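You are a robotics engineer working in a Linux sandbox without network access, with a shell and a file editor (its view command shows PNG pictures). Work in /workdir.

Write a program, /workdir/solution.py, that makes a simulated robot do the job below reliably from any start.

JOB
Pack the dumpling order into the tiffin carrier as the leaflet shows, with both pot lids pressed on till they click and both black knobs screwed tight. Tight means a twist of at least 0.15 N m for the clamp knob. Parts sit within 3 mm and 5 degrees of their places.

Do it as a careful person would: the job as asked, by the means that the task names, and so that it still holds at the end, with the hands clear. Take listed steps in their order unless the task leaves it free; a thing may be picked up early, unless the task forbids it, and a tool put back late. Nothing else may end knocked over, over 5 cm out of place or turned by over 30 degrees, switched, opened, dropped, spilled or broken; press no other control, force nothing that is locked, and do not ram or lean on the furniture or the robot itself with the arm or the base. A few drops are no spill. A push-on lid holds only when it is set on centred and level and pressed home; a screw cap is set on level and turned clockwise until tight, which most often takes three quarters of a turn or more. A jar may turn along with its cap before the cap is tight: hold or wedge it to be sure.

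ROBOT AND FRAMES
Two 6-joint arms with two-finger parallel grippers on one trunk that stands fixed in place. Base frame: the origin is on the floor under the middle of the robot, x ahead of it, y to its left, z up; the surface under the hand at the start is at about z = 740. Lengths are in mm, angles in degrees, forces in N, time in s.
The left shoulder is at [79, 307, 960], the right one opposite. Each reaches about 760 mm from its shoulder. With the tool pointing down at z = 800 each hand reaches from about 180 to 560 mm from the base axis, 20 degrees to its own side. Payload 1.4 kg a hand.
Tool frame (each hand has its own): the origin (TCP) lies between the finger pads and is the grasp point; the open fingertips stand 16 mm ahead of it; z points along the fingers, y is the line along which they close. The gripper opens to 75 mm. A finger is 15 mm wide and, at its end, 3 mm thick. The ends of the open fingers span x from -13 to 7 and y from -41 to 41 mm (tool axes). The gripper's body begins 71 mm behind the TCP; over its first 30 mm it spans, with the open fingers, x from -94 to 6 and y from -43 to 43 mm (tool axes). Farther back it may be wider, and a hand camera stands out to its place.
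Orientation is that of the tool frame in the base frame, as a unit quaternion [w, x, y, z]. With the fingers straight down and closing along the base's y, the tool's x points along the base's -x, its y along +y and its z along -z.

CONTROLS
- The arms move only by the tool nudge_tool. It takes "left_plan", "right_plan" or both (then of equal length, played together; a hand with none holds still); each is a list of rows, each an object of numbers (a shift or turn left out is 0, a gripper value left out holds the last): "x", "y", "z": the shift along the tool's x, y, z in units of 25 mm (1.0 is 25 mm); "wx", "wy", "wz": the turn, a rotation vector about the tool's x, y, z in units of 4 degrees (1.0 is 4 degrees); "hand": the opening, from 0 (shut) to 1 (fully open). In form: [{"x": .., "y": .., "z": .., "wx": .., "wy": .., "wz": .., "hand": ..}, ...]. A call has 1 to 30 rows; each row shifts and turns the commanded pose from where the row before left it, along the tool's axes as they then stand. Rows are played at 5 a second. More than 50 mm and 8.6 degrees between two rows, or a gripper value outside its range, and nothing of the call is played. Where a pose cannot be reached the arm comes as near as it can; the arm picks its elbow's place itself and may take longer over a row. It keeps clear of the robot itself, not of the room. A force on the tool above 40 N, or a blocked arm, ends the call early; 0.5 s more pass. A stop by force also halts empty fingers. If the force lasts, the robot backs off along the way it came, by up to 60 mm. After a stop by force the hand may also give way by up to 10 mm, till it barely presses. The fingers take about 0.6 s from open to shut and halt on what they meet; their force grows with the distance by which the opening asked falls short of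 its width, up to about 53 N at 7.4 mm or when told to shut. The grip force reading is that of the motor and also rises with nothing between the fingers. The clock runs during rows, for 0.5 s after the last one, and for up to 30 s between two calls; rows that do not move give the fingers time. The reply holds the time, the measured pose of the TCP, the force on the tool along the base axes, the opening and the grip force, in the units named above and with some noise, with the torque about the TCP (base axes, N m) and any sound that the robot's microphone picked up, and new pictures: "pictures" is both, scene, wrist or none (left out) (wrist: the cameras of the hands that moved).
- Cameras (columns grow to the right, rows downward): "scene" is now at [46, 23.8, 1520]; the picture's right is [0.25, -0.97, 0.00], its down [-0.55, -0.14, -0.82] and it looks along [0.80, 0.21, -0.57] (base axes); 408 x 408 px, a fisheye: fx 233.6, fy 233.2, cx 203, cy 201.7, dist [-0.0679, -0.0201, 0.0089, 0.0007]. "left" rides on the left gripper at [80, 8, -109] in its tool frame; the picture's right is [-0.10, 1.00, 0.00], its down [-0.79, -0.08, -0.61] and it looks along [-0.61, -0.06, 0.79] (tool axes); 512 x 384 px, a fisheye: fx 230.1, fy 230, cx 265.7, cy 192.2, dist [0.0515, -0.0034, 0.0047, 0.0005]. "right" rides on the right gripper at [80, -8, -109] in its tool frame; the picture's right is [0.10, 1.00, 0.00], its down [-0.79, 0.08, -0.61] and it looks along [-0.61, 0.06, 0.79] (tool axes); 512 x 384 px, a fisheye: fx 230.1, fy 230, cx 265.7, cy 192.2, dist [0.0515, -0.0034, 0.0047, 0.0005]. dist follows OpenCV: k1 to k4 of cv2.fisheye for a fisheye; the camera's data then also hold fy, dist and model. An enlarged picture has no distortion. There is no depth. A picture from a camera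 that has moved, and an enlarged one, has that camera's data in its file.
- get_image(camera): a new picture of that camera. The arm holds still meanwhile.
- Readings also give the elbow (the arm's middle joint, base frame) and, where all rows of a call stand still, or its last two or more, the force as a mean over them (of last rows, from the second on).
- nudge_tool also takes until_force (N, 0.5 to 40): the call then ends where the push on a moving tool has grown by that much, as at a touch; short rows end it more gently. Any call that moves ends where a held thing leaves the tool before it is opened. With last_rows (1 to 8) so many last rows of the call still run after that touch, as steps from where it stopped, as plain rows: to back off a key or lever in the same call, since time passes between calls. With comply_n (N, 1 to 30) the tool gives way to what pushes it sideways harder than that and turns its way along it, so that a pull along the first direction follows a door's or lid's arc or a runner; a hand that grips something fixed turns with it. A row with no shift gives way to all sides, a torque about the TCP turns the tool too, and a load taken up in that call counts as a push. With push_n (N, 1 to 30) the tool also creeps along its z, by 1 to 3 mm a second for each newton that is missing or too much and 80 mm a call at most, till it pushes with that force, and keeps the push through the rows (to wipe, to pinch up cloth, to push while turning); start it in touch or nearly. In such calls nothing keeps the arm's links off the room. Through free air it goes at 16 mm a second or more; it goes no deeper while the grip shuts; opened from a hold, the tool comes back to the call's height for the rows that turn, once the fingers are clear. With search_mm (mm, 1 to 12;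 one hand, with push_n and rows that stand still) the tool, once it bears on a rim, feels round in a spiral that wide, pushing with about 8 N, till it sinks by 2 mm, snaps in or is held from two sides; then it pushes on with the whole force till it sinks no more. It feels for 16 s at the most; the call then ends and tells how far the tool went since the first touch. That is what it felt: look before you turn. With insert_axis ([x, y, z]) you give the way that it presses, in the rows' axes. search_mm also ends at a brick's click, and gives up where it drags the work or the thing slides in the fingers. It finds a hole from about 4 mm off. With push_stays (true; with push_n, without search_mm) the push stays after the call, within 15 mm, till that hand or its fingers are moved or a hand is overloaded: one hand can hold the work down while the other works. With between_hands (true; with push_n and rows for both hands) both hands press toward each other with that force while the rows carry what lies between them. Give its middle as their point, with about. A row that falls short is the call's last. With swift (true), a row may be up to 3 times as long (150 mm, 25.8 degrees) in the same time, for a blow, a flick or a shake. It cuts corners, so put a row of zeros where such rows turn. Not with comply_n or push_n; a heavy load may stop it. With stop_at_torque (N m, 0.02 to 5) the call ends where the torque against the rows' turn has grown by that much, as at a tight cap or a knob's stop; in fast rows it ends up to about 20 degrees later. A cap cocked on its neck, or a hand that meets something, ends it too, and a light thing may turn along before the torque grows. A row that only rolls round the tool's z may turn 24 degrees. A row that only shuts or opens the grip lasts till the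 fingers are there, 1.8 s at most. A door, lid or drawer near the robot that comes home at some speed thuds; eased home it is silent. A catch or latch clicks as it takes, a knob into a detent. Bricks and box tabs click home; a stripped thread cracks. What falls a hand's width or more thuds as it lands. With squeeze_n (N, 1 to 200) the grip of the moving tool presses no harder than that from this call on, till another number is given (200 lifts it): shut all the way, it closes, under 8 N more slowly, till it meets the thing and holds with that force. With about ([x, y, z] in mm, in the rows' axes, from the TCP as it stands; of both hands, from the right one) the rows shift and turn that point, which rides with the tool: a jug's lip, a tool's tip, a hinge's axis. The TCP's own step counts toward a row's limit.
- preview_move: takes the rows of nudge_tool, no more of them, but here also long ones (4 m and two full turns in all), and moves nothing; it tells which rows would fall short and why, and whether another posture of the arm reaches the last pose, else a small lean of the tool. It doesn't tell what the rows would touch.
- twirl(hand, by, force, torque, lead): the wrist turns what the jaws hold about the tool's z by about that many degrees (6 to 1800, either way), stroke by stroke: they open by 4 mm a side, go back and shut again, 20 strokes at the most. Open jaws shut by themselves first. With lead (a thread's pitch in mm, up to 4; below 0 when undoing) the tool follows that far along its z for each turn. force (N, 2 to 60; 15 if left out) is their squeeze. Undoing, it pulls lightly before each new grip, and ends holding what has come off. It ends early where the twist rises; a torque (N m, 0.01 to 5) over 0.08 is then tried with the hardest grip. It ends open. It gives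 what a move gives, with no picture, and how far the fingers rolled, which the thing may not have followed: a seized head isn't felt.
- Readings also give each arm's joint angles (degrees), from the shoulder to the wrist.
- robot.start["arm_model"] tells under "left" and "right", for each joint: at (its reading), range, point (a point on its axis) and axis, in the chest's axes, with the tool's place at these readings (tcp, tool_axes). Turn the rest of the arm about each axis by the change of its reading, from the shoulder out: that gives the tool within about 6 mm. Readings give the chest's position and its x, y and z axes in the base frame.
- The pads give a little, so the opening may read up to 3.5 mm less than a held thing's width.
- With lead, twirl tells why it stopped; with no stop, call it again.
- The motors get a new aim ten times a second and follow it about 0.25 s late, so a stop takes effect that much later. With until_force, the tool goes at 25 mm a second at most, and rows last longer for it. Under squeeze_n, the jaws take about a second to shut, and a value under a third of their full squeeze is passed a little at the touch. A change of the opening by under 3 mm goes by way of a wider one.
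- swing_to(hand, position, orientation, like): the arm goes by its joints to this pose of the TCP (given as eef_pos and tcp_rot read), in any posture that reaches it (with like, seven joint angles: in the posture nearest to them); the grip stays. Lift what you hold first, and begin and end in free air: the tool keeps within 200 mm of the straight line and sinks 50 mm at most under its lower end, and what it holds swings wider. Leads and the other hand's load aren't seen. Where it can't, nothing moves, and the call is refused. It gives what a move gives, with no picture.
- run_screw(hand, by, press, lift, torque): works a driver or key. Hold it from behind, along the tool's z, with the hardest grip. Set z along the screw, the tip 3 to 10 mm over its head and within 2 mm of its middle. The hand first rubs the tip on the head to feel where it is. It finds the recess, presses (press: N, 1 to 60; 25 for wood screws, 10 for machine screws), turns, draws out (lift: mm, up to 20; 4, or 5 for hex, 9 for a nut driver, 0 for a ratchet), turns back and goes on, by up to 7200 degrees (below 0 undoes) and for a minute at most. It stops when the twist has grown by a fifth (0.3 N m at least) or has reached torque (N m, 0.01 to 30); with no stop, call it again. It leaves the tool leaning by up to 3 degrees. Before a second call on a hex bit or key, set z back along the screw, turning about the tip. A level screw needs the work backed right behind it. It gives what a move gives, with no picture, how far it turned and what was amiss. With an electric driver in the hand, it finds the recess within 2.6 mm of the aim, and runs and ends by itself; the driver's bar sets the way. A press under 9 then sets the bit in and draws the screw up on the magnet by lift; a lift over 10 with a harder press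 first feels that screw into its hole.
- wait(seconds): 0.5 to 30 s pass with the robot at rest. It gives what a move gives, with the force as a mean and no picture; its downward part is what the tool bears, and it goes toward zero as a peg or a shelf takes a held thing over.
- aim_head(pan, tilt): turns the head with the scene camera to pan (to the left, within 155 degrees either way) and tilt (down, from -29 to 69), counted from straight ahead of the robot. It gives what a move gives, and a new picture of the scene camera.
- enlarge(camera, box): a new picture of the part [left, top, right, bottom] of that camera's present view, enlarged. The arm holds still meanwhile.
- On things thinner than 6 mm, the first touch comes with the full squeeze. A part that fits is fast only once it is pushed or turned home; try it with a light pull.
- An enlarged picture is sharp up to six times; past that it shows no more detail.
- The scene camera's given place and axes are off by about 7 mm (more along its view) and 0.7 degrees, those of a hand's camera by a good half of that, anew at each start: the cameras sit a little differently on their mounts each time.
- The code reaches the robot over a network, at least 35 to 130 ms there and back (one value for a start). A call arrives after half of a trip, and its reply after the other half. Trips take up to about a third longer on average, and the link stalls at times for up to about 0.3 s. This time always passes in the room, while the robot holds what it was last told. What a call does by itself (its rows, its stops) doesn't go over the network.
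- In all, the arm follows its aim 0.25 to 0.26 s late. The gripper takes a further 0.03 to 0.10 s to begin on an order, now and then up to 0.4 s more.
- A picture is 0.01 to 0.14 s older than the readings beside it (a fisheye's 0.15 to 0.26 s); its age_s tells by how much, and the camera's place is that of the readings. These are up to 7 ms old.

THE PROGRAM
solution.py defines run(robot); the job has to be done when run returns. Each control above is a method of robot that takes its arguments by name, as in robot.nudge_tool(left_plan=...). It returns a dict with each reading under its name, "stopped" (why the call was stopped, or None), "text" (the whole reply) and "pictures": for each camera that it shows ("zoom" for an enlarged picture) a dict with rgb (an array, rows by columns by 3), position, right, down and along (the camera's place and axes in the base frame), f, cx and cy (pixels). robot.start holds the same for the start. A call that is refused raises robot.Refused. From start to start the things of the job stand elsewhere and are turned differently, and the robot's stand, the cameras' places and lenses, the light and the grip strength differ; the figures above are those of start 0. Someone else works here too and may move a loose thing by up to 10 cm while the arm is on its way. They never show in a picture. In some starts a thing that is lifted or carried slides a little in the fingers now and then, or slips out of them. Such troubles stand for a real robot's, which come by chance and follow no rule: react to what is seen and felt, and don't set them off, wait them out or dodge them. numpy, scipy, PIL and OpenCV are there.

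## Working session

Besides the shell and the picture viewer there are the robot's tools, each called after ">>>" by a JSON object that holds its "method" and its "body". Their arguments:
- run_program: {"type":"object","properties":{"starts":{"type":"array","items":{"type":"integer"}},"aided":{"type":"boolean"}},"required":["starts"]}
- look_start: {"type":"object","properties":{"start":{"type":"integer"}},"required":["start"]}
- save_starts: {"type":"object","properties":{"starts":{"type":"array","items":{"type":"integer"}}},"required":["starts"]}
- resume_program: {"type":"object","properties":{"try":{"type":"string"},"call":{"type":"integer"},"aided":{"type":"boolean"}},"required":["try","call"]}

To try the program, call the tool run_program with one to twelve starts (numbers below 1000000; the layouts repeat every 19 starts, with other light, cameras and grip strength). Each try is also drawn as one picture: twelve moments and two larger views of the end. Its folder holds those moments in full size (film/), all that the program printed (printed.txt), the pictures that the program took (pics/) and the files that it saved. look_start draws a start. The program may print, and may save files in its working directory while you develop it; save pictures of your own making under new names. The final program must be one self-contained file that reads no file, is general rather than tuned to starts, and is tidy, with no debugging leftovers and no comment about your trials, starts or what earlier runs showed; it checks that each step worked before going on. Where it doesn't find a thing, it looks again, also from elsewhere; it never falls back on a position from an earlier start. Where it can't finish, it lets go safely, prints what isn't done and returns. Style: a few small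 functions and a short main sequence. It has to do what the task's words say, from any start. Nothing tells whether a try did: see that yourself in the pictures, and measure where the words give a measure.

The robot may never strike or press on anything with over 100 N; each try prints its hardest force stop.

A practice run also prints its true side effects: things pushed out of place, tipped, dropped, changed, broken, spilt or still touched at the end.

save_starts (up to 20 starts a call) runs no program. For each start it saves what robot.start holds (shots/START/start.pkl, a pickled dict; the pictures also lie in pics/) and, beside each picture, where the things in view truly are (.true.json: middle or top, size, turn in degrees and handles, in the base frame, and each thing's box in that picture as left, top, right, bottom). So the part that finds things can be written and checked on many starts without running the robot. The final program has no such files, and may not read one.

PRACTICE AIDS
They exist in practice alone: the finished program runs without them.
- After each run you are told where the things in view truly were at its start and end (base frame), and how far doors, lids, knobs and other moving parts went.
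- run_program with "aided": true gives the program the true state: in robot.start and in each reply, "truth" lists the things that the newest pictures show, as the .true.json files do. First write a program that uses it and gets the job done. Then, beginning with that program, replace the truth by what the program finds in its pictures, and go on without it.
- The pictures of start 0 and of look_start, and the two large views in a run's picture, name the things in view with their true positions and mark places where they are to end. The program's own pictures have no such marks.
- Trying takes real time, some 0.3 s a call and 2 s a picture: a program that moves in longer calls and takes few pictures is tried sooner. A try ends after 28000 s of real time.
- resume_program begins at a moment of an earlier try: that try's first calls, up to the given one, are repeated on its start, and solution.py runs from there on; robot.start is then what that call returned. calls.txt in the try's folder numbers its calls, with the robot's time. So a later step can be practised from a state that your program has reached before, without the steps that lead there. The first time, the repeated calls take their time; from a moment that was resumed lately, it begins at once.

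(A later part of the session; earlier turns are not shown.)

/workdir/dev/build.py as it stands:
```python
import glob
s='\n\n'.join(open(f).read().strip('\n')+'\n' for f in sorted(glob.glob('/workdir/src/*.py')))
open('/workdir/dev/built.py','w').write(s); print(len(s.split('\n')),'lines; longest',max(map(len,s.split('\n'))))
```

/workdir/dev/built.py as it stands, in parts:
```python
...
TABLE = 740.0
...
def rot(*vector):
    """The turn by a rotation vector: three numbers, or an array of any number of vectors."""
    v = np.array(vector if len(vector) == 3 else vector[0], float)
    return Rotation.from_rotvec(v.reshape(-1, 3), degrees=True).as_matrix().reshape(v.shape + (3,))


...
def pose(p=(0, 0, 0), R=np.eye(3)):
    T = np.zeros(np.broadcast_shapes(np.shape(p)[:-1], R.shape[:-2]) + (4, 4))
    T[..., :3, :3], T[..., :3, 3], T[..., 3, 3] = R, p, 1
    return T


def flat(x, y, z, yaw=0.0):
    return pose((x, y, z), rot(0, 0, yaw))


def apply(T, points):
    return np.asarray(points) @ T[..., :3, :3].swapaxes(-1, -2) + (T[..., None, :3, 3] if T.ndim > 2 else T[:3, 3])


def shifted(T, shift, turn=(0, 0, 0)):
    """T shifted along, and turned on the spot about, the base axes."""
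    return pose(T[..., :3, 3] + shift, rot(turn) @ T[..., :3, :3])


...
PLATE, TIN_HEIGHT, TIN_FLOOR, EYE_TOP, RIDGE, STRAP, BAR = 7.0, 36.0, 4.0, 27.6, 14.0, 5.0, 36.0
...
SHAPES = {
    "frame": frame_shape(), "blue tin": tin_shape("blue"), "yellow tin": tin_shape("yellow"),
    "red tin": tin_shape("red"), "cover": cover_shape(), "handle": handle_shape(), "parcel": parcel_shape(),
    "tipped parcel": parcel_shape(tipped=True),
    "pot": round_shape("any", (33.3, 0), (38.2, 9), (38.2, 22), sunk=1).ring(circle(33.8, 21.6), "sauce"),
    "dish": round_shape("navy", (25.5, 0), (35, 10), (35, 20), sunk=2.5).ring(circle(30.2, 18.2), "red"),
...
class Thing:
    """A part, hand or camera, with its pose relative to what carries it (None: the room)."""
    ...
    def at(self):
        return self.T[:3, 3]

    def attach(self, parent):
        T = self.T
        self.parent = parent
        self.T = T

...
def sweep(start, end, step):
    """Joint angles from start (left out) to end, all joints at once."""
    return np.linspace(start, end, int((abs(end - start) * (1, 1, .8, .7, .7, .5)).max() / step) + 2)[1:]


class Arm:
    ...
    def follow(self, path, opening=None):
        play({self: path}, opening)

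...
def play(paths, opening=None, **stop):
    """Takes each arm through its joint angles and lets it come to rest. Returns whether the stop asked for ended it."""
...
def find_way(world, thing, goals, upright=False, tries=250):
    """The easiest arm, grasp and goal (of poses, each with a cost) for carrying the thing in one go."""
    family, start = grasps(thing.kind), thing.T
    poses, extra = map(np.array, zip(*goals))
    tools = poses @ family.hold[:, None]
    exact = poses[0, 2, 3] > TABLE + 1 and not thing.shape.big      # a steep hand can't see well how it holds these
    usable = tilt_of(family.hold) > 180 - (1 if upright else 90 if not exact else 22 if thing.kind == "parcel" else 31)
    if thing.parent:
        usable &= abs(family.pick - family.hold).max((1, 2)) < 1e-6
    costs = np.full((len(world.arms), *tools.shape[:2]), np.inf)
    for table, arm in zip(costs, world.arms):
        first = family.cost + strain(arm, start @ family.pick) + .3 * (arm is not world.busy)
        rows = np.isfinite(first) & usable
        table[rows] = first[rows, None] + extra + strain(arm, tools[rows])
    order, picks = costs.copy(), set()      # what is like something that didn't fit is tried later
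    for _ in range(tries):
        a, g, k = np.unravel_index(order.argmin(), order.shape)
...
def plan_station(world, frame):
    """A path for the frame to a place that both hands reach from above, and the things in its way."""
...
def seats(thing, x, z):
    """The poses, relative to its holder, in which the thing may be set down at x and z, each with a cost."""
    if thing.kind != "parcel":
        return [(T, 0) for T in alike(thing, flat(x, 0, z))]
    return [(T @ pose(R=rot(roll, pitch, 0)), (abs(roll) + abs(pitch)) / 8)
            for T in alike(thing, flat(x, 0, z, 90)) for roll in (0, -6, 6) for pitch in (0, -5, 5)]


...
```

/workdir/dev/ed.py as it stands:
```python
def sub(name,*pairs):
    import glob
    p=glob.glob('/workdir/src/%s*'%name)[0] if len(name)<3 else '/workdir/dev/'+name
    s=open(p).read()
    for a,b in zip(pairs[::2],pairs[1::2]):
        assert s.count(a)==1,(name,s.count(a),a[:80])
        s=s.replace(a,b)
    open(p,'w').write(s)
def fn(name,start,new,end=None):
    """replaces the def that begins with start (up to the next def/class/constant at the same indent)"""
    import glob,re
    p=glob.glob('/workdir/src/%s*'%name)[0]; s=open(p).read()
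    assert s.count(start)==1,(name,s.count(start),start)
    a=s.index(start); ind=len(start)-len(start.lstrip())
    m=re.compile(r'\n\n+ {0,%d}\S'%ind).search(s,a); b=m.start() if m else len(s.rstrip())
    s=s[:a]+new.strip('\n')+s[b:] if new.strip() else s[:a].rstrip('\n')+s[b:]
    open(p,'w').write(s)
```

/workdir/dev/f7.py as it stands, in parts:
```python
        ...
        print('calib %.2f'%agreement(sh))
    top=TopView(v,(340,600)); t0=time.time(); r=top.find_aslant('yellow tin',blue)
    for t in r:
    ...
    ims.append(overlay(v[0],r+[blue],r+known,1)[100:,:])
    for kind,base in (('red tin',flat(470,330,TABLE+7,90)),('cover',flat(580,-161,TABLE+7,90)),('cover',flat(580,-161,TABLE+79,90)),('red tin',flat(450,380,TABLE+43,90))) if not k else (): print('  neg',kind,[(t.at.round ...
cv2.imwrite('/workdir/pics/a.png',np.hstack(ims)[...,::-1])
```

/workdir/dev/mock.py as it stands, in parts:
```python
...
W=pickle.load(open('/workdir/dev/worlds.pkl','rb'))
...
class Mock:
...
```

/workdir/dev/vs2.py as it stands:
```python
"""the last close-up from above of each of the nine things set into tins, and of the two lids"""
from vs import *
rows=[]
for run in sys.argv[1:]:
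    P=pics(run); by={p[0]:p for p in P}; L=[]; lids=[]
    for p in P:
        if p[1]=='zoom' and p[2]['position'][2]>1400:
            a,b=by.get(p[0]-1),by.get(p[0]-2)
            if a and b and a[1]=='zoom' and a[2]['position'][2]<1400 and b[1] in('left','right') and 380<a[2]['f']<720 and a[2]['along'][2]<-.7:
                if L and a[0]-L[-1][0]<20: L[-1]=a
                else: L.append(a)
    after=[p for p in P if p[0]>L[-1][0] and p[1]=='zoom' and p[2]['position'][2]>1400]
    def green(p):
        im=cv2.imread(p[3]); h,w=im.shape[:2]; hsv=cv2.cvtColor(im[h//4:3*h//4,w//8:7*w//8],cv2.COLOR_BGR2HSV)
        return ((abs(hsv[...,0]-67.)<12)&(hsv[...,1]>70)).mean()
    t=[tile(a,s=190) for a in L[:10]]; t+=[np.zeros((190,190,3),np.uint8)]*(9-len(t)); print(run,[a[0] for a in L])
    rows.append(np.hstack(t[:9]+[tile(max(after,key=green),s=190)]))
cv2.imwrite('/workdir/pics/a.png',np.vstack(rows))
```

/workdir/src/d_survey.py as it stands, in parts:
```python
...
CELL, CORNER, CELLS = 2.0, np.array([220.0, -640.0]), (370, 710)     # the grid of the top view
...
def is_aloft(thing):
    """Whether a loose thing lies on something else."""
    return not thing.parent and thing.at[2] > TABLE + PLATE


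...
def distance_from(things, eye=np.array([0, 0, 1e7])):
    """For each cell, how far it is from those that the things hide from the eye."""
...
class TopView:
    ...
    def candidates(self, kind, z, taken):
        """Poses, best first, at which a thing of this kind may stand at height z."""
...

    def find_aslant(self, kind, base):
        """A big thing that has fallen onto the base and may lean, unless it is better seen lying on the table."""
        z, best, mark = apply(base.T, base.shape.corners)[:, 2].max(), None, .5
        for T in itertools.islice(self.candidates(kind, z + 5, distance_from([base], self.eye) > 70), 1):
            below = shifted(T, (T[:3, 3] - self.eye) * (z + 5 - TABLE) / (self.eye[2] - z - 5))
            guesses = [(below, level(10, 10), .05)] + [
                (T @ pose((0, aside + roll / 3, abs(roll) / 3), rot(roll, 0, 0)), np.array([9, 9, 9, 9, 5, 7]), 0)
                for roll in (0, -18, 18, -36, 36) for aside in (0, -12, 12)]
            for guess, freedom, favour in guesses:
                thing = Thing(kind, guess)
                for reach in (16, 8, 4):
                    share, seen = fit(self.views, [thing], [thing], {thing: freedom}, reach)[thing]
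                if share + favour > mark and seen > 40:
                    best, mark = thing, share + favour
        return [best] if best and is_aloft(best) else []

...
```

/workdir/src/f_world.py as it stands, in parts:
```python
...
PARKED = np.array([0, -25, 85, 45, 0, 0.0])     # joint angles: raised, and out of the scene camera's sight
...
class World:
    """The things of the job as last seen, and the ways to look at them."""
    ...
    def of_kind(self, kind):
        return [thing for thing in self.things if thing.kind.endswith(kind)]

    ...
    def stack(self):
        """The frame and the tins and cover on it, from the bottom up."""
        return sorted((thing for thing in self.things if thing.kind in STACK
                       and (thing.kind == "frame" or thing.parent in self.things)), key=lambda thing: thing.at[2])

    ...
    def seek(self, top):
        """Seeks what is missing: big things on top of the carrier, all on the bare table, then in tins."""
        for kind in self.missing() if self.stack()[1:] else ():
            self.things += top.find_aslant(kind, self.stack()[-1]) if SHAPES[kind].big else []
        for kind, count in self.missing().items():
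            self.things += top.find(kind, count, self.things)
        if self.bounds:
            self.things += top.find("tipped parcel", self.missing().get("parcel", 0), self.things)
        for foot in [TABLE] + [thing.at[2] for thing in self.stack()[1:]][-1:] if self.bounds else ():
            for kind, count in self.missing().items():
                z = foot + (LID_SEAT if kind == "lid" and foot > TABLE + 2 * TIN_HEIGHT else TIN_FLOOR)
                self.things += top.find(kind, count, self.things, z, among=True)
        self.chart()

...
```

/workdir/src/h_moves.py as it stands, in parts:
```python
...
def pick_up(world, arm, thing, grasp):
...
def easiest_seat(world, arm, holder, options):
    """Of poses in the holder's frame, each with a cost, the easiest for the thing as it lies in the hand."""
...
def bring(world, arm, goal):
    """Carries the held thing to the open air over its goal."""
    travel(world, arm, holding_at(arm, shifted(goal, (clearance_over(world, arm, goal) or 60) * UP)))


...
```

View /workdir/pics/a.png

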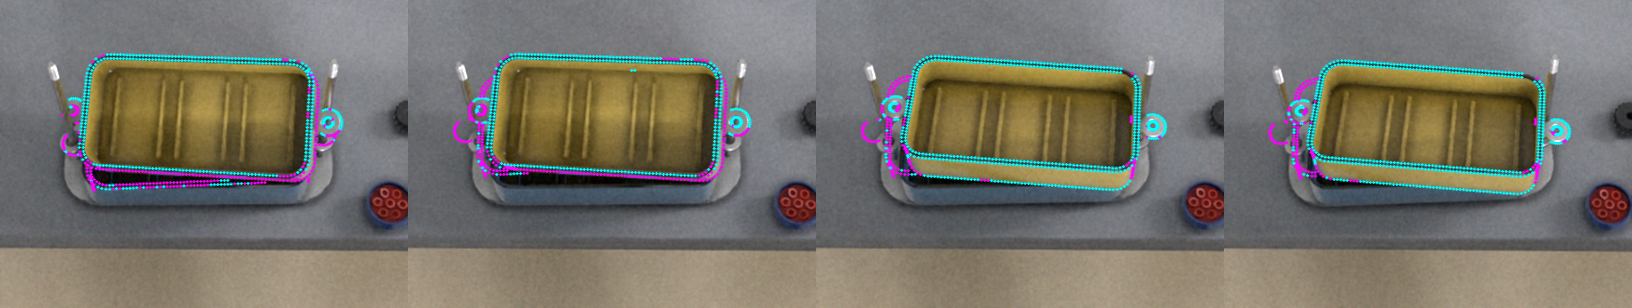

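```bash
cd /workdir/dev; export OMP_NUM_THREADS=1 OPENBLAS_NUM_THREADS=1; python3 - <<'E'
from ed import *
sub('d','''    def find_aslant(self, kind, base):
        """A big thing that has fallen onto the base and may lean, unless it is better seen lying on the table."""
        z, best, mark = apply(base.T, base.shape.corners)[:, 2].max(), None, .5
        for T in itertools.islice(self.candidates(kind, z + 5, distance_from([base], self.eye) > 70), 1):
            below = shifted(T, (T[:3, 3] - self.eye) * (z + 5 - TABLE) / (self.eye[2] - z - 5))
''','''    def find_aslant(self, kind, stack):
        """A big thing that has fallen onto the stack and may lean, unless it is better seen lying on the table."""
        z, best, mark = TABLE + PLATE + TIN_HEIGHT * min(len(stack) - 1, 3) + 5, None, .5
        for T in itertools.islice(self.candidates(kind, z, distance_from(stack, self.eye) > 70), 1):
            below = shifted(T, (T[:3, 3] - self.eye) * (z - TABLE) / (self.eye[2] - z))
''','thing.at[2] > TABLE + PLATE\n','thing.at[2] > TABLE + TIN_FLOOR + 1\n')
sub('f','self.stack()[-1]) if SHAPES','self.stack()) if SHAPES','if self.stack()[1:] else ():','if self.bounds and not self.first and self.stack() else ():')
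sub('g','''    if thing.parent:
        usable''','''    if thing.parent or is_aloft(thing):
        usable''')
sub('f7.py',"'yellow tin',blue)","'yellow tin',[fr,blue])","top.find_aslant(kind,Thing('blue tin',base))","top.find_aslant(kind,[Thing('blue tin',base)]*(1+int((base[2,3]-TABLE)//36)))")
E
python3 f7.py; cat > f8.py <<'E'
from mock import *
import time
for k in (8,3,0,16):
    R=Mock(k); w=R.w=World(R); w.things=[Thing(kd,T) for kd,T in W[k][0]]; w.bounds=tuple(W[k][1:3]); w.ground=ndimage.maximum_filter(W[k][3],25); w.leeway=CELL*ndimage.distance_transform_edt(W[k][3]==TABLE)-6
    play({arm: sweep(arm.q, PARKED, 5) for arm in w.arms})
    fr=w.of_kind('frame')[0]; path,bl=plan_station(w,fr); fr.T=path[-1]; w.things=[t for t in w.things if t not in bl]; out=[]
    World.look=lambda *a,**k:collections.defaultdict(lambda:(.8,100))
    for n,kind in enumerate(('blue tin','yellow tin','red tin','cover')):
        t=w.of_kind(kind)[0]; z=PLATE+n*TIN_HEIGHT
        for rel in (flat(-7,3,z,-7),pose((-5,0,z+18),rot(0,0,-9)@rot(-21,10,0)),pose((0,20,z+10),rot(0,0,5)@rot(15,0,0))):
            t.T=fr.T@rel; way=find_way(w,t,[(fr.T@T,c) for T,c in seats(t,0,z)]); s='%.1f'%way.cost if way else 'none'
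            if way:
                try: pick_up(w,way.arm,t,way.grasp); bring(w,way.arm,fr.T@easiest_seat(w,way.arm,fr,seats(t,0,z)))
                except Setback as e: s+=' '+str(e)
                a=way.arm; a.held=None; t.attach(None); t.T=flat(900,0,700); a.follow(sweep(a.q,PARKED,5))
            out.append(s)
        t.parent,t.local=fr,flat(0,0,z)
    print(k,out,flush=True)
E
python3 f8.py
```

```text
calib 0.86
[395.8  29.4 801.6] [-21.6  10.7   2. ] 81.8 (np.float64(0.6352506688564499), 865) 3.1s
  neg red tin []
  neg cover []
  neg cover []
  neg red tin []
[382.5  15.1 804.8] [-21.4  10.8   2. ] 81.3 (np.float64(0.6354860416566482), 891) 3.2s
[379.   14.2 790.2] [ 0.3  0.5 -0. ] 85.2 (np.float64(0.8528200002625125), 908) 3.1s
[377.   14.3 790.7] [ 0.3  0.6 -0. ] 84.9 (np.float64(0.8436707089235495), 910) 2.8s
8 ['0.7', '0.8', '0.7', '0.4', '0.8', '0.4', '0.0', '0.0', '0.4', '0.3', '0.3', '1.0']
3 ['0.7', '0.8', '1.1', '0.7', '0.8', '1.1', '0.0', '0.0', '0.8', '0.5', '0.4', '1.6']
0 ['0.7', '0.8', '1.1', '0.7', '0.8', '1.1', '0.1', '0.1', '0.8', '0.6', '0.5', '1.9']
16 ['0.7', '0.8', '1.1', '0.7', '0.8', '1.1', '0.0', '0.0', '0.8', '0.6', '0.4', '1.8']
```

```bash
cd /workdir/dev; export OMP_NUM_THREADS=1 OPENBLAS_NUM_THREADS=1; cat > lint.py <<'E'
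import ast,builtins,re
s=open('/workdir/dev/built.py').read(); t=ast.parse(s); ns={}; exec(compile(s,'s','exec'),ns)
loads={n.id for n in ast.walk(t) if isinstance(n,ast.Name) and isinstance(n.ctx,ast.Load)}
stores={n.id for n in ast.walk(t) if isinstance(n,ast.Name) and isinstance(n.ctx,ast.Store)}|{a.arg for n in ast.walk(t) if isinstance(n,ast.arguments) for a in n.args+n.kwonlyargs+[x for x in (n.vararg,n.kwarg) if x]}|{n.name for n in ast.walk(t) if isinstance(n,(ast.FunctionDef,ast.ClassDef,ast.ExceptHandler))}
print('undefined',loads-stores-set(ns)-set(dir(builtins)))
print('unused',[n.name for n in ast.walk(t) if isinstance(n,ast.FunctionDef) and len(re.findall(r'\b%s\b'%n.name,s))<2],[k for k in ns if k.isupper() and len(re.findall(r'\b%s\b'%k,s))<2])
print(re.findall(r'.*(?:truth|open\(|pickle|\n\n\n\n).*',s))
E
python3 build.py; python3 lint.py; diff pure_v2.py built.py; python3 vs.py 048_start140 048_start142 048_start144 | tail -3; cp ../pics/a.png ../pics/b.png; python3 vs2.py 048_start140 048_start142 048_start144 | tail -3
```

```text
2080 lines; longest 131
undefined set()
unused [] []
[]
505a506,510
> def is_aloft(thing):
>     """Whether a loose thing lies on something else."""
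>     return not thing.parent and thing.at[2] > TABLE + TIN_FLOOR + 1
> 
> 
630a636,651
>     def find_aslant(self, kind, stack):
>         """A big thing that has fallen onto the stack and may lean, unless it is better seen lying on the table."""
>         z, best, mark = TABLE + PLATE + TIN_HEIGHT * min(len(stack) - 1, 3) + 5, None, .5
>         for T in itertools.islice(self.candidates(kind, z, distance_from(stack, self.eye) > 70), 1):
>             below = shifted(T, (T[:3, 3] - self.eye) * (z - TABLE) / (self.eye[2] - z))
>             guesses = [(below, level(10, 10), .05)] + [
>                 (T @ pose((0, aside + roll / 3, abs(roll) / 3), rot(roll, 0, 0)), np.array([9, 9, 9, 9, 5, 7]), 0)
>                 for roll in (0, -18, 18, -36, 36) for aside in (0, -12, 12)]
>             for guess, freedom, favour in guesses:
>                 thing = Thing(kind, guess)
>                 for reach in (16, 8, 4):
>                     share, seen = fit(self.views, [thing], [thing], {thing: freedom}, reach)[thing]
>                 if share + favour > mark and seen > 40:
>                     best, mark = thing, share + favour
>         return [best] if best and is_aloft(best) else []
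> 
973c994,996
<         """Seeks what is missing on the bare table, then in tins and on the carrier."""
---
>         """Seeks what is missing: big things on top of the carrier, all on the bare table, then in tins."""
>         for kind in self.missing() if self.bounds and not self.first and self.stack() else ():
>             self.things += top.find_aslant(kind, self.stack()) if SHAPES[kind].big else []
1002c1025,1026
<             if shares[thing][0] < .2 and shares[thing][1] > 25 and norm(thing.at - arm.camera.at) < 320:
---
>             share, seen = shares[thing]
>             if share < .2 and seen > 25 and norm(thing.at - arm.camera.at) < 320 and not is_aloft(thing):
1199c1223
<     if thing.parent:
---
>     if thing.parent or is_aloft(thing):
1439c1463
<     """Looks at a thing that may be off by about shift: along the rod that it is on, or else lying flat."""
---
>     """Looks at a thing that may be off by about shift: along the rod that it is on, any way if aloft, else flat."""
1442a1467,1468
>     elif is_aloft(thing) and thing.shape.big:
>         freedom = shift * np.array([1, 1, 1, 1, .5, .5])
1846a1873
>     cameras = np.array([arm.camera.at - top.eye for arm in world.arms])      # their black housings look like knobs
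1848c1875,1876
<         near += top.find(kind, 1, world.hiders())
---
>         near += [thing for thing in top.find(kind, 1, world.hiders())
>                  if norm(np.cross(cameras, unit(thing.at - top.eye)), axis=1).min() > 50]
1918c1946
<         if thing.at[2] > TABLE + PLATE and not thing.shape.big:     # it may lie aslant: the table levels it
---
>         if is_aloft(thing) and not thing.shape.big:     # it may lie aslant: the table levels it
048_start140 []
048_start142 [317, 333]
048_start144 [515, 535]
048_start140 [275, 303, 341, 415, 438, 467, 544, 568, 596]
048_start142 [290, 333, 357, 446, 475, 499, 573, 597, 621]
048_start144 [368, 397, 437, 515, 535, 567, 598, 663, 689, 720]
```

View /workdir/pics/a.png

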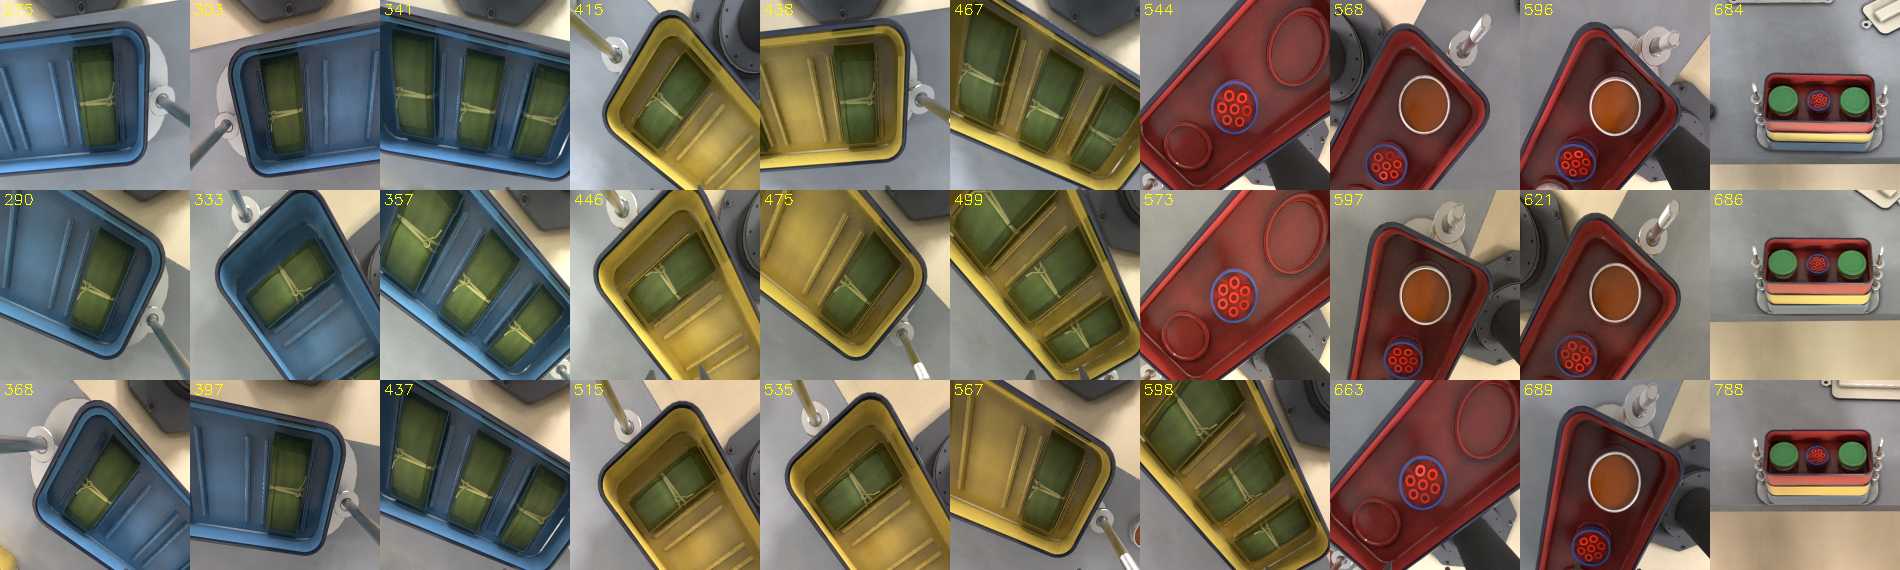

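```bash
cd /workdir/dev; cp built.py ../solution.py; cp built.py pure_v3.py
```

```text
(no output)
```

>>> {"method": "run_program", "body": {"starts": [146,149,137,143]}}

```text
start 146: the program ran to its end; ended at 1563 s after 1001 calls; force stops 0; side effects: none; picture: runs/049_start146/film.png
truly, at the start (base frame, mm): carrier frame middle [652.0, 37.0, 815.0], turned -102.0 degrees; parcel tin middle [733.0, 283.0, 758.0], turned -78.0 degrees; steamed leaf parcel middle [503.0, 373.0, 748.0], turned 10.0 degrees; steamed leaf parcel middle [510.0, 315.0, 748.0], turned 4.0 degrees; steamed leaf parcel middle [511.0, 265.0, 748.0], turned 2.0 degrees; parcel tin middle [629.0, -242.0, 758.0], turned -88.0 degrees; steamed leaf parcel middle [544.0, 473.0, 748.0], turned -142.0 degrees; steamed leaf parcel middle [508.0, 191.0, 748.0], turned 19.0 degrees; steamed leaf parcel middle [513.0, 86.0, 748.0], turned 10.0 degrees; sauce tin middle [609.0, 298.0, 758.0], turned 89.0 degrees; sauce pot middle [516.0, 4.0, 751.0], turned 76.0 degrees; sauce pot middle [480.0, -232.0, 751.0], turned 57.0 degrees; chilli dish middle [580.0, -397.0, 750.0], turned -74.0 degrees; tin cover middle [746.0, -252.0, 747.0], turned -90.0 degrees; carrying handle middle [739.0, 51.0, 762.0], turned -90.0 degrees; sauce pot lid middle [511.0, -127.0, 745.0], turned 102.0 degrees
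truly, at the end (base frame, mm): carrier frame middle [460.0, 2.0, 815.0], turned -90.0 degrees; parcel tin middle [460.0, 2.0, 765.0], turned -90.0 degrees; parcel tin middle [459.0, 2.0, 801.0], turned -90.0 degrees; sauce tin middle [460.0, 2.0, 837.0], turned 90.0 degrees; tin cover middle [460.0, 2.0, 862.0], turned -89.0 degrees; carrying handle middle [785.0, 48.0, 749.0], turned -88.0 degrees; clamp knob middle [472.0, -167.0, 747.0], turned 45.0 degrees
Setback after 6 steps: stopped in row 6 (left hand): the held thing left the tool; the commanded pose is now the measured one
Setback after 7 steps: the parcel has shifted in the fingers
Setback after 15 steps: stopped in row 6 (left hand): the held thing left the tool; the commanded pose is now the measured one
Setback after 15 steps: the handle is not where it was
Setback after 15 steps: the handle is not where it was
Setback after 15 steps: the handle is not where it was
Setback after 15 steps: the handle is not where it was
Setback after 15 steps: the handle is not where it was
Setback after 15 steps: the fingers missed the handle
Setback after 15 steps: the handle is not where it was
Setback after 15 steps: the handle is not where it was
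Setback after 15 steps: the handle is not where it was
Setback after 15 steps: the handle is not where it was
Setback after 15 steps: the handle is not where it was
Setback after 15 steps: the handle is not where it was
Setback after 15 steps: the handle is not where it was
Not done: placing the handle (frame)
Not done: placing the knob (frame)
Not done: placing the knob (frame)
Not done: screwing down the knob (frame)
Not done: screwing down the knob (frame)
Not done: screwing down the knob (frame)
Not done: screwing down the knob (frame)

start 149: the program ran to its end; ended at 1910 s after 1114 calls; force stops 0; side effects: none; picture: runs/049_start149/film.png
truly, at the start (base frame, mm): carrier frame middle [603.0, -20.0, 815.0], turned -90.0 degrees; parcel tin middle [751.0, 279.0, 758.0], turned -94.0 degrees; steamed leaf parcel middle [588.0, 393.0, 748.0], turned -33.0 degrees; steamed leaf parcel middle [448.0, 311.0, 748.0], turned 118.0 degrees; steamed leaf parcel middle [673.0, 30.0, 748.0], turned -89.0 degrees; parcel tin middle [570.0, -300.0, 758.0], turned -90.0 degrees; steamed leaf parcel middle [398.0, -4.0, 748.0], turned 89.0 degrees; steamed leaf parcel middle [436.0, 108.0, 748.0], turned -53.0 degrees; steamed leaf parcel middle [484.0, 30.0, 748.0], turned -7.0 degrees; sauce tin middle [555.0, 222.0, 758.0], turned -87.0 degrees; sauce pot middle [511.0, -134.0, 751.0], turned 130.0 degrees; sauce pot middle [434.0, -79.0, 751.0], turned 17.0 degrees; chilli dish middle [408.0, -394.0, 750.0], turned 68.0 degrees; tin cover middle [711.0, -295.0, 747.0], turned -90.0 degrees; carrying handle middle [733.0, 29.0, 762.0], turned -95.0 degrees; sauce pot lid middle [477.0, -217.0, 745.0], turned -21.0 degrees
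truly, at the end (base frame, mm): carrier frame middle [414.0, 0.0, 815.0], turned -92.0 degrees; parcel tin middle [414.0, -1.0, 765.0], turned -92.0 degrees; parcel tin middle [414.0, -1.0, 801.0], turned -92.0 degrees; sauce tin middle [413.0, 1.0, 837.0], turned -92.0 degrees; tin cover middle [413.0, 0.0, 862.0], turned -92.0 degrees; carrying handle middle [414.0, 0.0, 891.0], turned -92.0 degrees; clamp knob middle [417.0, 96.0, 881.0], turned 52.0 degrees; clamp knob middle [411.0, -96.0, 881.0], turned -100.0 degrees
Setback after 6 steps: no free path for the left hand
Setback after 6 steps: no free path for the left hand

start 137: the program ran to its end; ended at 1965 s after 1123 calls; force stops 0; side effects: none; picture: runs/049_start137/film.png
truly, at the start (base frame, mm): carrier frame middle [618.0, -18.0, 815.0], turned -86.0 degrees; parcel tin middle [695.0, 242.0, 758.0], turned -90.0 degrees; steamed leaf parcel middle [465.0, 292.0, 748.0], turned 120.0 degrees; steamed leaf parcel middle [549.0, 412.0, 748.0], turned -161.0 degrees; steamed leaf parcel middle [442.0, 207.0, 748.0], turned -21.0 degrees; parcel tin middle [547.0, -256.0, 758.0], turned -90.0 degrees; steamed leaf parcel middle [446.0, -85.0, 748.0], turned -88.0 degrees; steamed leaf parcel middle [469.0, 131.0, 748.0], turned 18.0 degrees; steamed leaf parcel middle [514.0, 71.0, 748.0], turned 11.0 degrees; sauce tin middle [576.0, 215.0, 758.0], turned -94.0 degrees; sauce pot middle [436.0, -192.0, 751.0], turned 11.0 degrees; sauce pot middle [520.0, -84.0, 751.0], turned -173.0 degrees; chilli dish middle [469.0, -508.0, 750.0], turned 60.0 degrees; tin cover middle [728.0, -301.0, 747.0], turned -75.0 degrees; carrying handle middle [709.0, 11.0, 762.0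], turned -95.0 degrees; sauce pot lid middle [546.0, -469.0, 745.0], turned 148.0 degrees
truly, at the end (base frame, mm): carrier frame middle [409.0, 7.0, 815.0], turned -98.0 degrees; parcel tin middle [409.0, 7.0, 765.0], turned -98.0 degrees; parcel tin middle [409.0, 8.0, 801.0], turned 82.0 degrees; sauce tin middle [408.0, 7.0, 837.0], turned -97.0 degrees; tin cover middle [408.0, 7.0, 862.0], turned 83.0 degrees; carrying handle middle [409.0, 7.0, 891.0], turned -98.0 degrees; clamp knob middle [396.0, -88.0, 881.0], turned 28.0 degrees; clamp knob middle [421.0, 103.0, 881.0], turned -112.0 degrees
Setback after 0 steps: the parcel is not where it was
Setback after 12 steps: stopped in row 24 (right hand): the held thing left the tool; the commanded pose is now the measured one

start 143: the program ran to its end; ended at 999 s after 688 calls; force stops 0; side effects: tiffin parcel4 broken; picture: runs/049_start143/film.png
truly, at the start (base frame, mm): carrier frame middle [624.0, 63.0, 815.0], turned -101.0 degrees; parcel tin middle [731.0, 417.0, 758.0], turned -91.0 degrees; steamed leaf parcel middle [460.0, 433.0, 748.0], turned -114.0 degrees; steamed leaf parcel middle [568.0, 528.0, 748.0], turned -86.0 degrees; steamed leaf parcel middle [480.0, 334.0, 748.0], turned 0.0 degrees; parcel tin middle [568.0, -170.0, 758.0], turned -91.0 degrees; steamed leaf parcel middle [454.0, 127.0, 748.0], turned 5.0 degrees; steamed leaf parcel middle [471.0, 55.0, 748.0], turned 85.0 degrees; steamed leaf parcel middle [435.0, -181.0, 748.0], turned -147.0 degrees; sauce tin middle [579.0, 320.0, 758.0], turned -86.0 degrees; sauce pot middle [482.0, 185.0, 751.0], turned -107.0 degrees; sauce pot middle [421.0, -371.0, 751.0], turned -178.0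 degrees; chilli dish middle [413.0, -265.0, 750.0], turned 89.0 degrees; tin cover middle [683.0, -214.0, 747.0], turned -88.0 degrees; carrying handle middle [722.0, 137.0, 762.0], turned -95.0 degrees; sauce pot lid middle [437.0, -55.0, 745.0], turned 96.0 degrees
truly, at the end (base frame, mm): carrier frame middle [441.0, 60.0, 815.0], turned -35.0 degrees; parcel tin middle [442.0, 61.0, 765.0], turned 145.0 degrees; steamed leaf parcel middle [460.0, 433.0, 748.0], turned -114.0 degrees; steamed leaf parcel middle [568.0, 528.0, 748.0], turned -86.0 degrees; steamed leaf parcel middle [480.0, 30.0, 798.0], turned 57.0 degrees; parcel tin middle [440.0, 60.0, 804.0], turned -35.0 degrees; sauce tin middle [581.0, 319.0, 758.0], turned -85.0 degrees; sauce pot middle [497.0, 219.0, 751.0], turned -92.0 degrees; sauce pot middle [421.0, -371.0, 751.0], turned -178.0 degrees; chilli dish middle [413.0, -265.0, 750.0], turned 89.0 degrees; tin cover middle [683.0, -214.0, 747.0], turned -88.0 degrees; carrying handle middle [722.0, 137.0, 762.0], turned -95.0 degrees; sauce pot lid middle [436.0, -441.0, 745.0], turned 35.0 degrees; sauce pot lid middle [491.0, -385.0, 745.0], turned -77.0 degrees; clamp knob middle [498.0, 277.0, 747.0], turned -37.0 degrees; clamp knob middle [450.0, 181.0, 747.0], turned -24.0 degrees
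Setback after 5 steps: the parcel is not in its place
Setback after 5 steps: the parcel is not where it was
Setback after 5 steps: the parcel is not where it was
Setback after 5 steps: the parcel is not where it was
Setback after 5 steps: the parcel is not where it was
Setback after 5 steps: the parcel is not where it was
Setback after 5 steps: the parcel is not where it was
Setback after 5 steps: the parcel is not where it was
Setback after 5 steps: the parcel is not where it was
Setback after 5 steps: the parcel is not where it was
Setback after 5 steps: the parcel is not where it was
Setback after 5 steps: the parcel is not where it was
Setback after 5 steps: the parcel is not where it was
Setback after 5 steps: the parcel is not where it was
Not done: placing the parcel (yellow tin)
Not done: placing the parcel (yellow tin)
Not done: placing the parcel (yellow tin)
Not done: placing the red tin (frame)
Not done: placing the dish (red tin)
Not done: placing the pot (red tin)
Not done: placing the pot (red tin)
Not done: placing the lid (red tin)
Not done: placing the lid (red tin)
Not done: placing the cover (frame)
Not done: placing the handle (frame)
Not done: placing the knob (frame)
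Not done: placing the knob (frame)
Not done: screwing down the knob (frame)
Not done: screwing down the knob (frame)
Not done: screwing down the knob (frame)
Not done: screwing down the knob (frame)
```

```bash
cd /workdir; cmp solution.py dev/pure_v3.py && echo same; cat runs/049_start143/printed.txt | tail -60; ls runs/049_start143 | head; wc -l solution.py
```

```text
same
Setback after 5 steps: the parcel is not in its place
Setback after 5 steps: the parcel is not where it was
Setback after 5 steps: the parcel is not where it was
Setback after 5 steps: the parcel is not where it was
Setback after 5 steps: the parcel is not where it was
Setback after 5 steps: the parcel is not where it was
Setback after 5 steps: the parcel is not where it was
Setback after 5 steps: the parcel is not where it was
Setback after 5 steps: the parcel is not where it was
Setback after 5 steps: the parcel is not where it was
Setback after 5 steps: the parcel is not where it was
Setback after 5 steps: the parcel is not where it was
Setback after 5 steps: the parcel is not where it was
Setback after 5 steps: the parcel is not where it was
Not done: placing the parcel (yellow tin)
Not done: placing the parcel (yellow tin)
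Not done: placing the parcel (yellow tin)
Not done: placing the red tin (frame)
Not done: placing the dish (red tin)
Not done: placing the pot (red tin)
Not done: placing the pot (red tin)
Not done: placing the lid (red tin)
Not done: placing the lid (red tin)
Not done: placing the cover (frame)
Not done: placing the handle (frame)
Not done: placing the knob (frame)
Not done: placing the knob (frame)
Not done: screwing down the knob (frame)
Not done: screwing down the knob (frame)
Not done: screwing down the knob (frame)
Not done: screwing down the knob (frame)
calls.txt
film
film.png
pics
printed.txt
solution.py
2079 solution.py
```

```bash
cd /workdir/dev; cat vs3.py; cat cl.py; python3 cl.py 049_start143 0 400 | cut -c1-220 | tail -220
```

```text
"""RUN from to [filter: w wrist pictures, z wrist zooms, s scene zooms] [size]"""
from vs import *
run,a,b,flt=sys.argv[1],int(sys.argv[2]),int(sys.argv[3]),sys.argv[4]; s=int(sys.argv[5]) if len(sys.argv)>5 else 300
kind=lambda p:'w' if p[1]!='zoom' else 's' if p[2]['position'][2]>1400 else 'z'
P=[p for p in pics(run) if a<=p[0]<=b and kind(p) in flt]
t=[tile(p,(76,0,460,384) if kind(p)=='w' else None,s) for p in P]; c=1800//s; t+=[np.zeros((s,s,3),np.uint8)]*(-len(t)%c)
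cv2.imwrite('/workdir/pics/a.png',np.vstack([np.hstack(t[i:i+c]) for i in range(0,len(t),c)])); print(len(P))
"""RUN from to: calls with picture numbers"""
from vs import *
run,a,b=sys.argv[1],int(sys.argv[2]),int(sys.argv[3])
C=[l.split() for l in open(f'/workdir/runs/{run}/calls.txt')]
P=[p for p in pics(run) if p[0]>0]; k=0; out=[]; tp=0; cur=0
for c in C:
    n,t,name=int(c[0]),float(c[1]),c[3]; s=''
    if name in('get_image','enlarge','aim_head'): cur=P[k][0]; s='#%d'%cur; k+=1
    if a<=cur<=b: out.append(f'{n}:{name[:3]}{s}' + (f'({t-tp:.1f})' if not s else ''))
    tp=t
print(k,len(P),' '.join(out))
307 307 1:aim#1 2:nud(3.8) 3:enl#3 4:enl#4 5:enl#5 6:enl#6 7:enl#7 8:enl#8 9:enl#9 10:enl#10 11:enl#11 12:enl#12 13:get#13 14:enl#15 15:nud(3.6) 16:get#17 17:nud(3.5) 18:get#20 19:nud(5.3) 20:get#23 21:nud(5.6) 22:get#26
```

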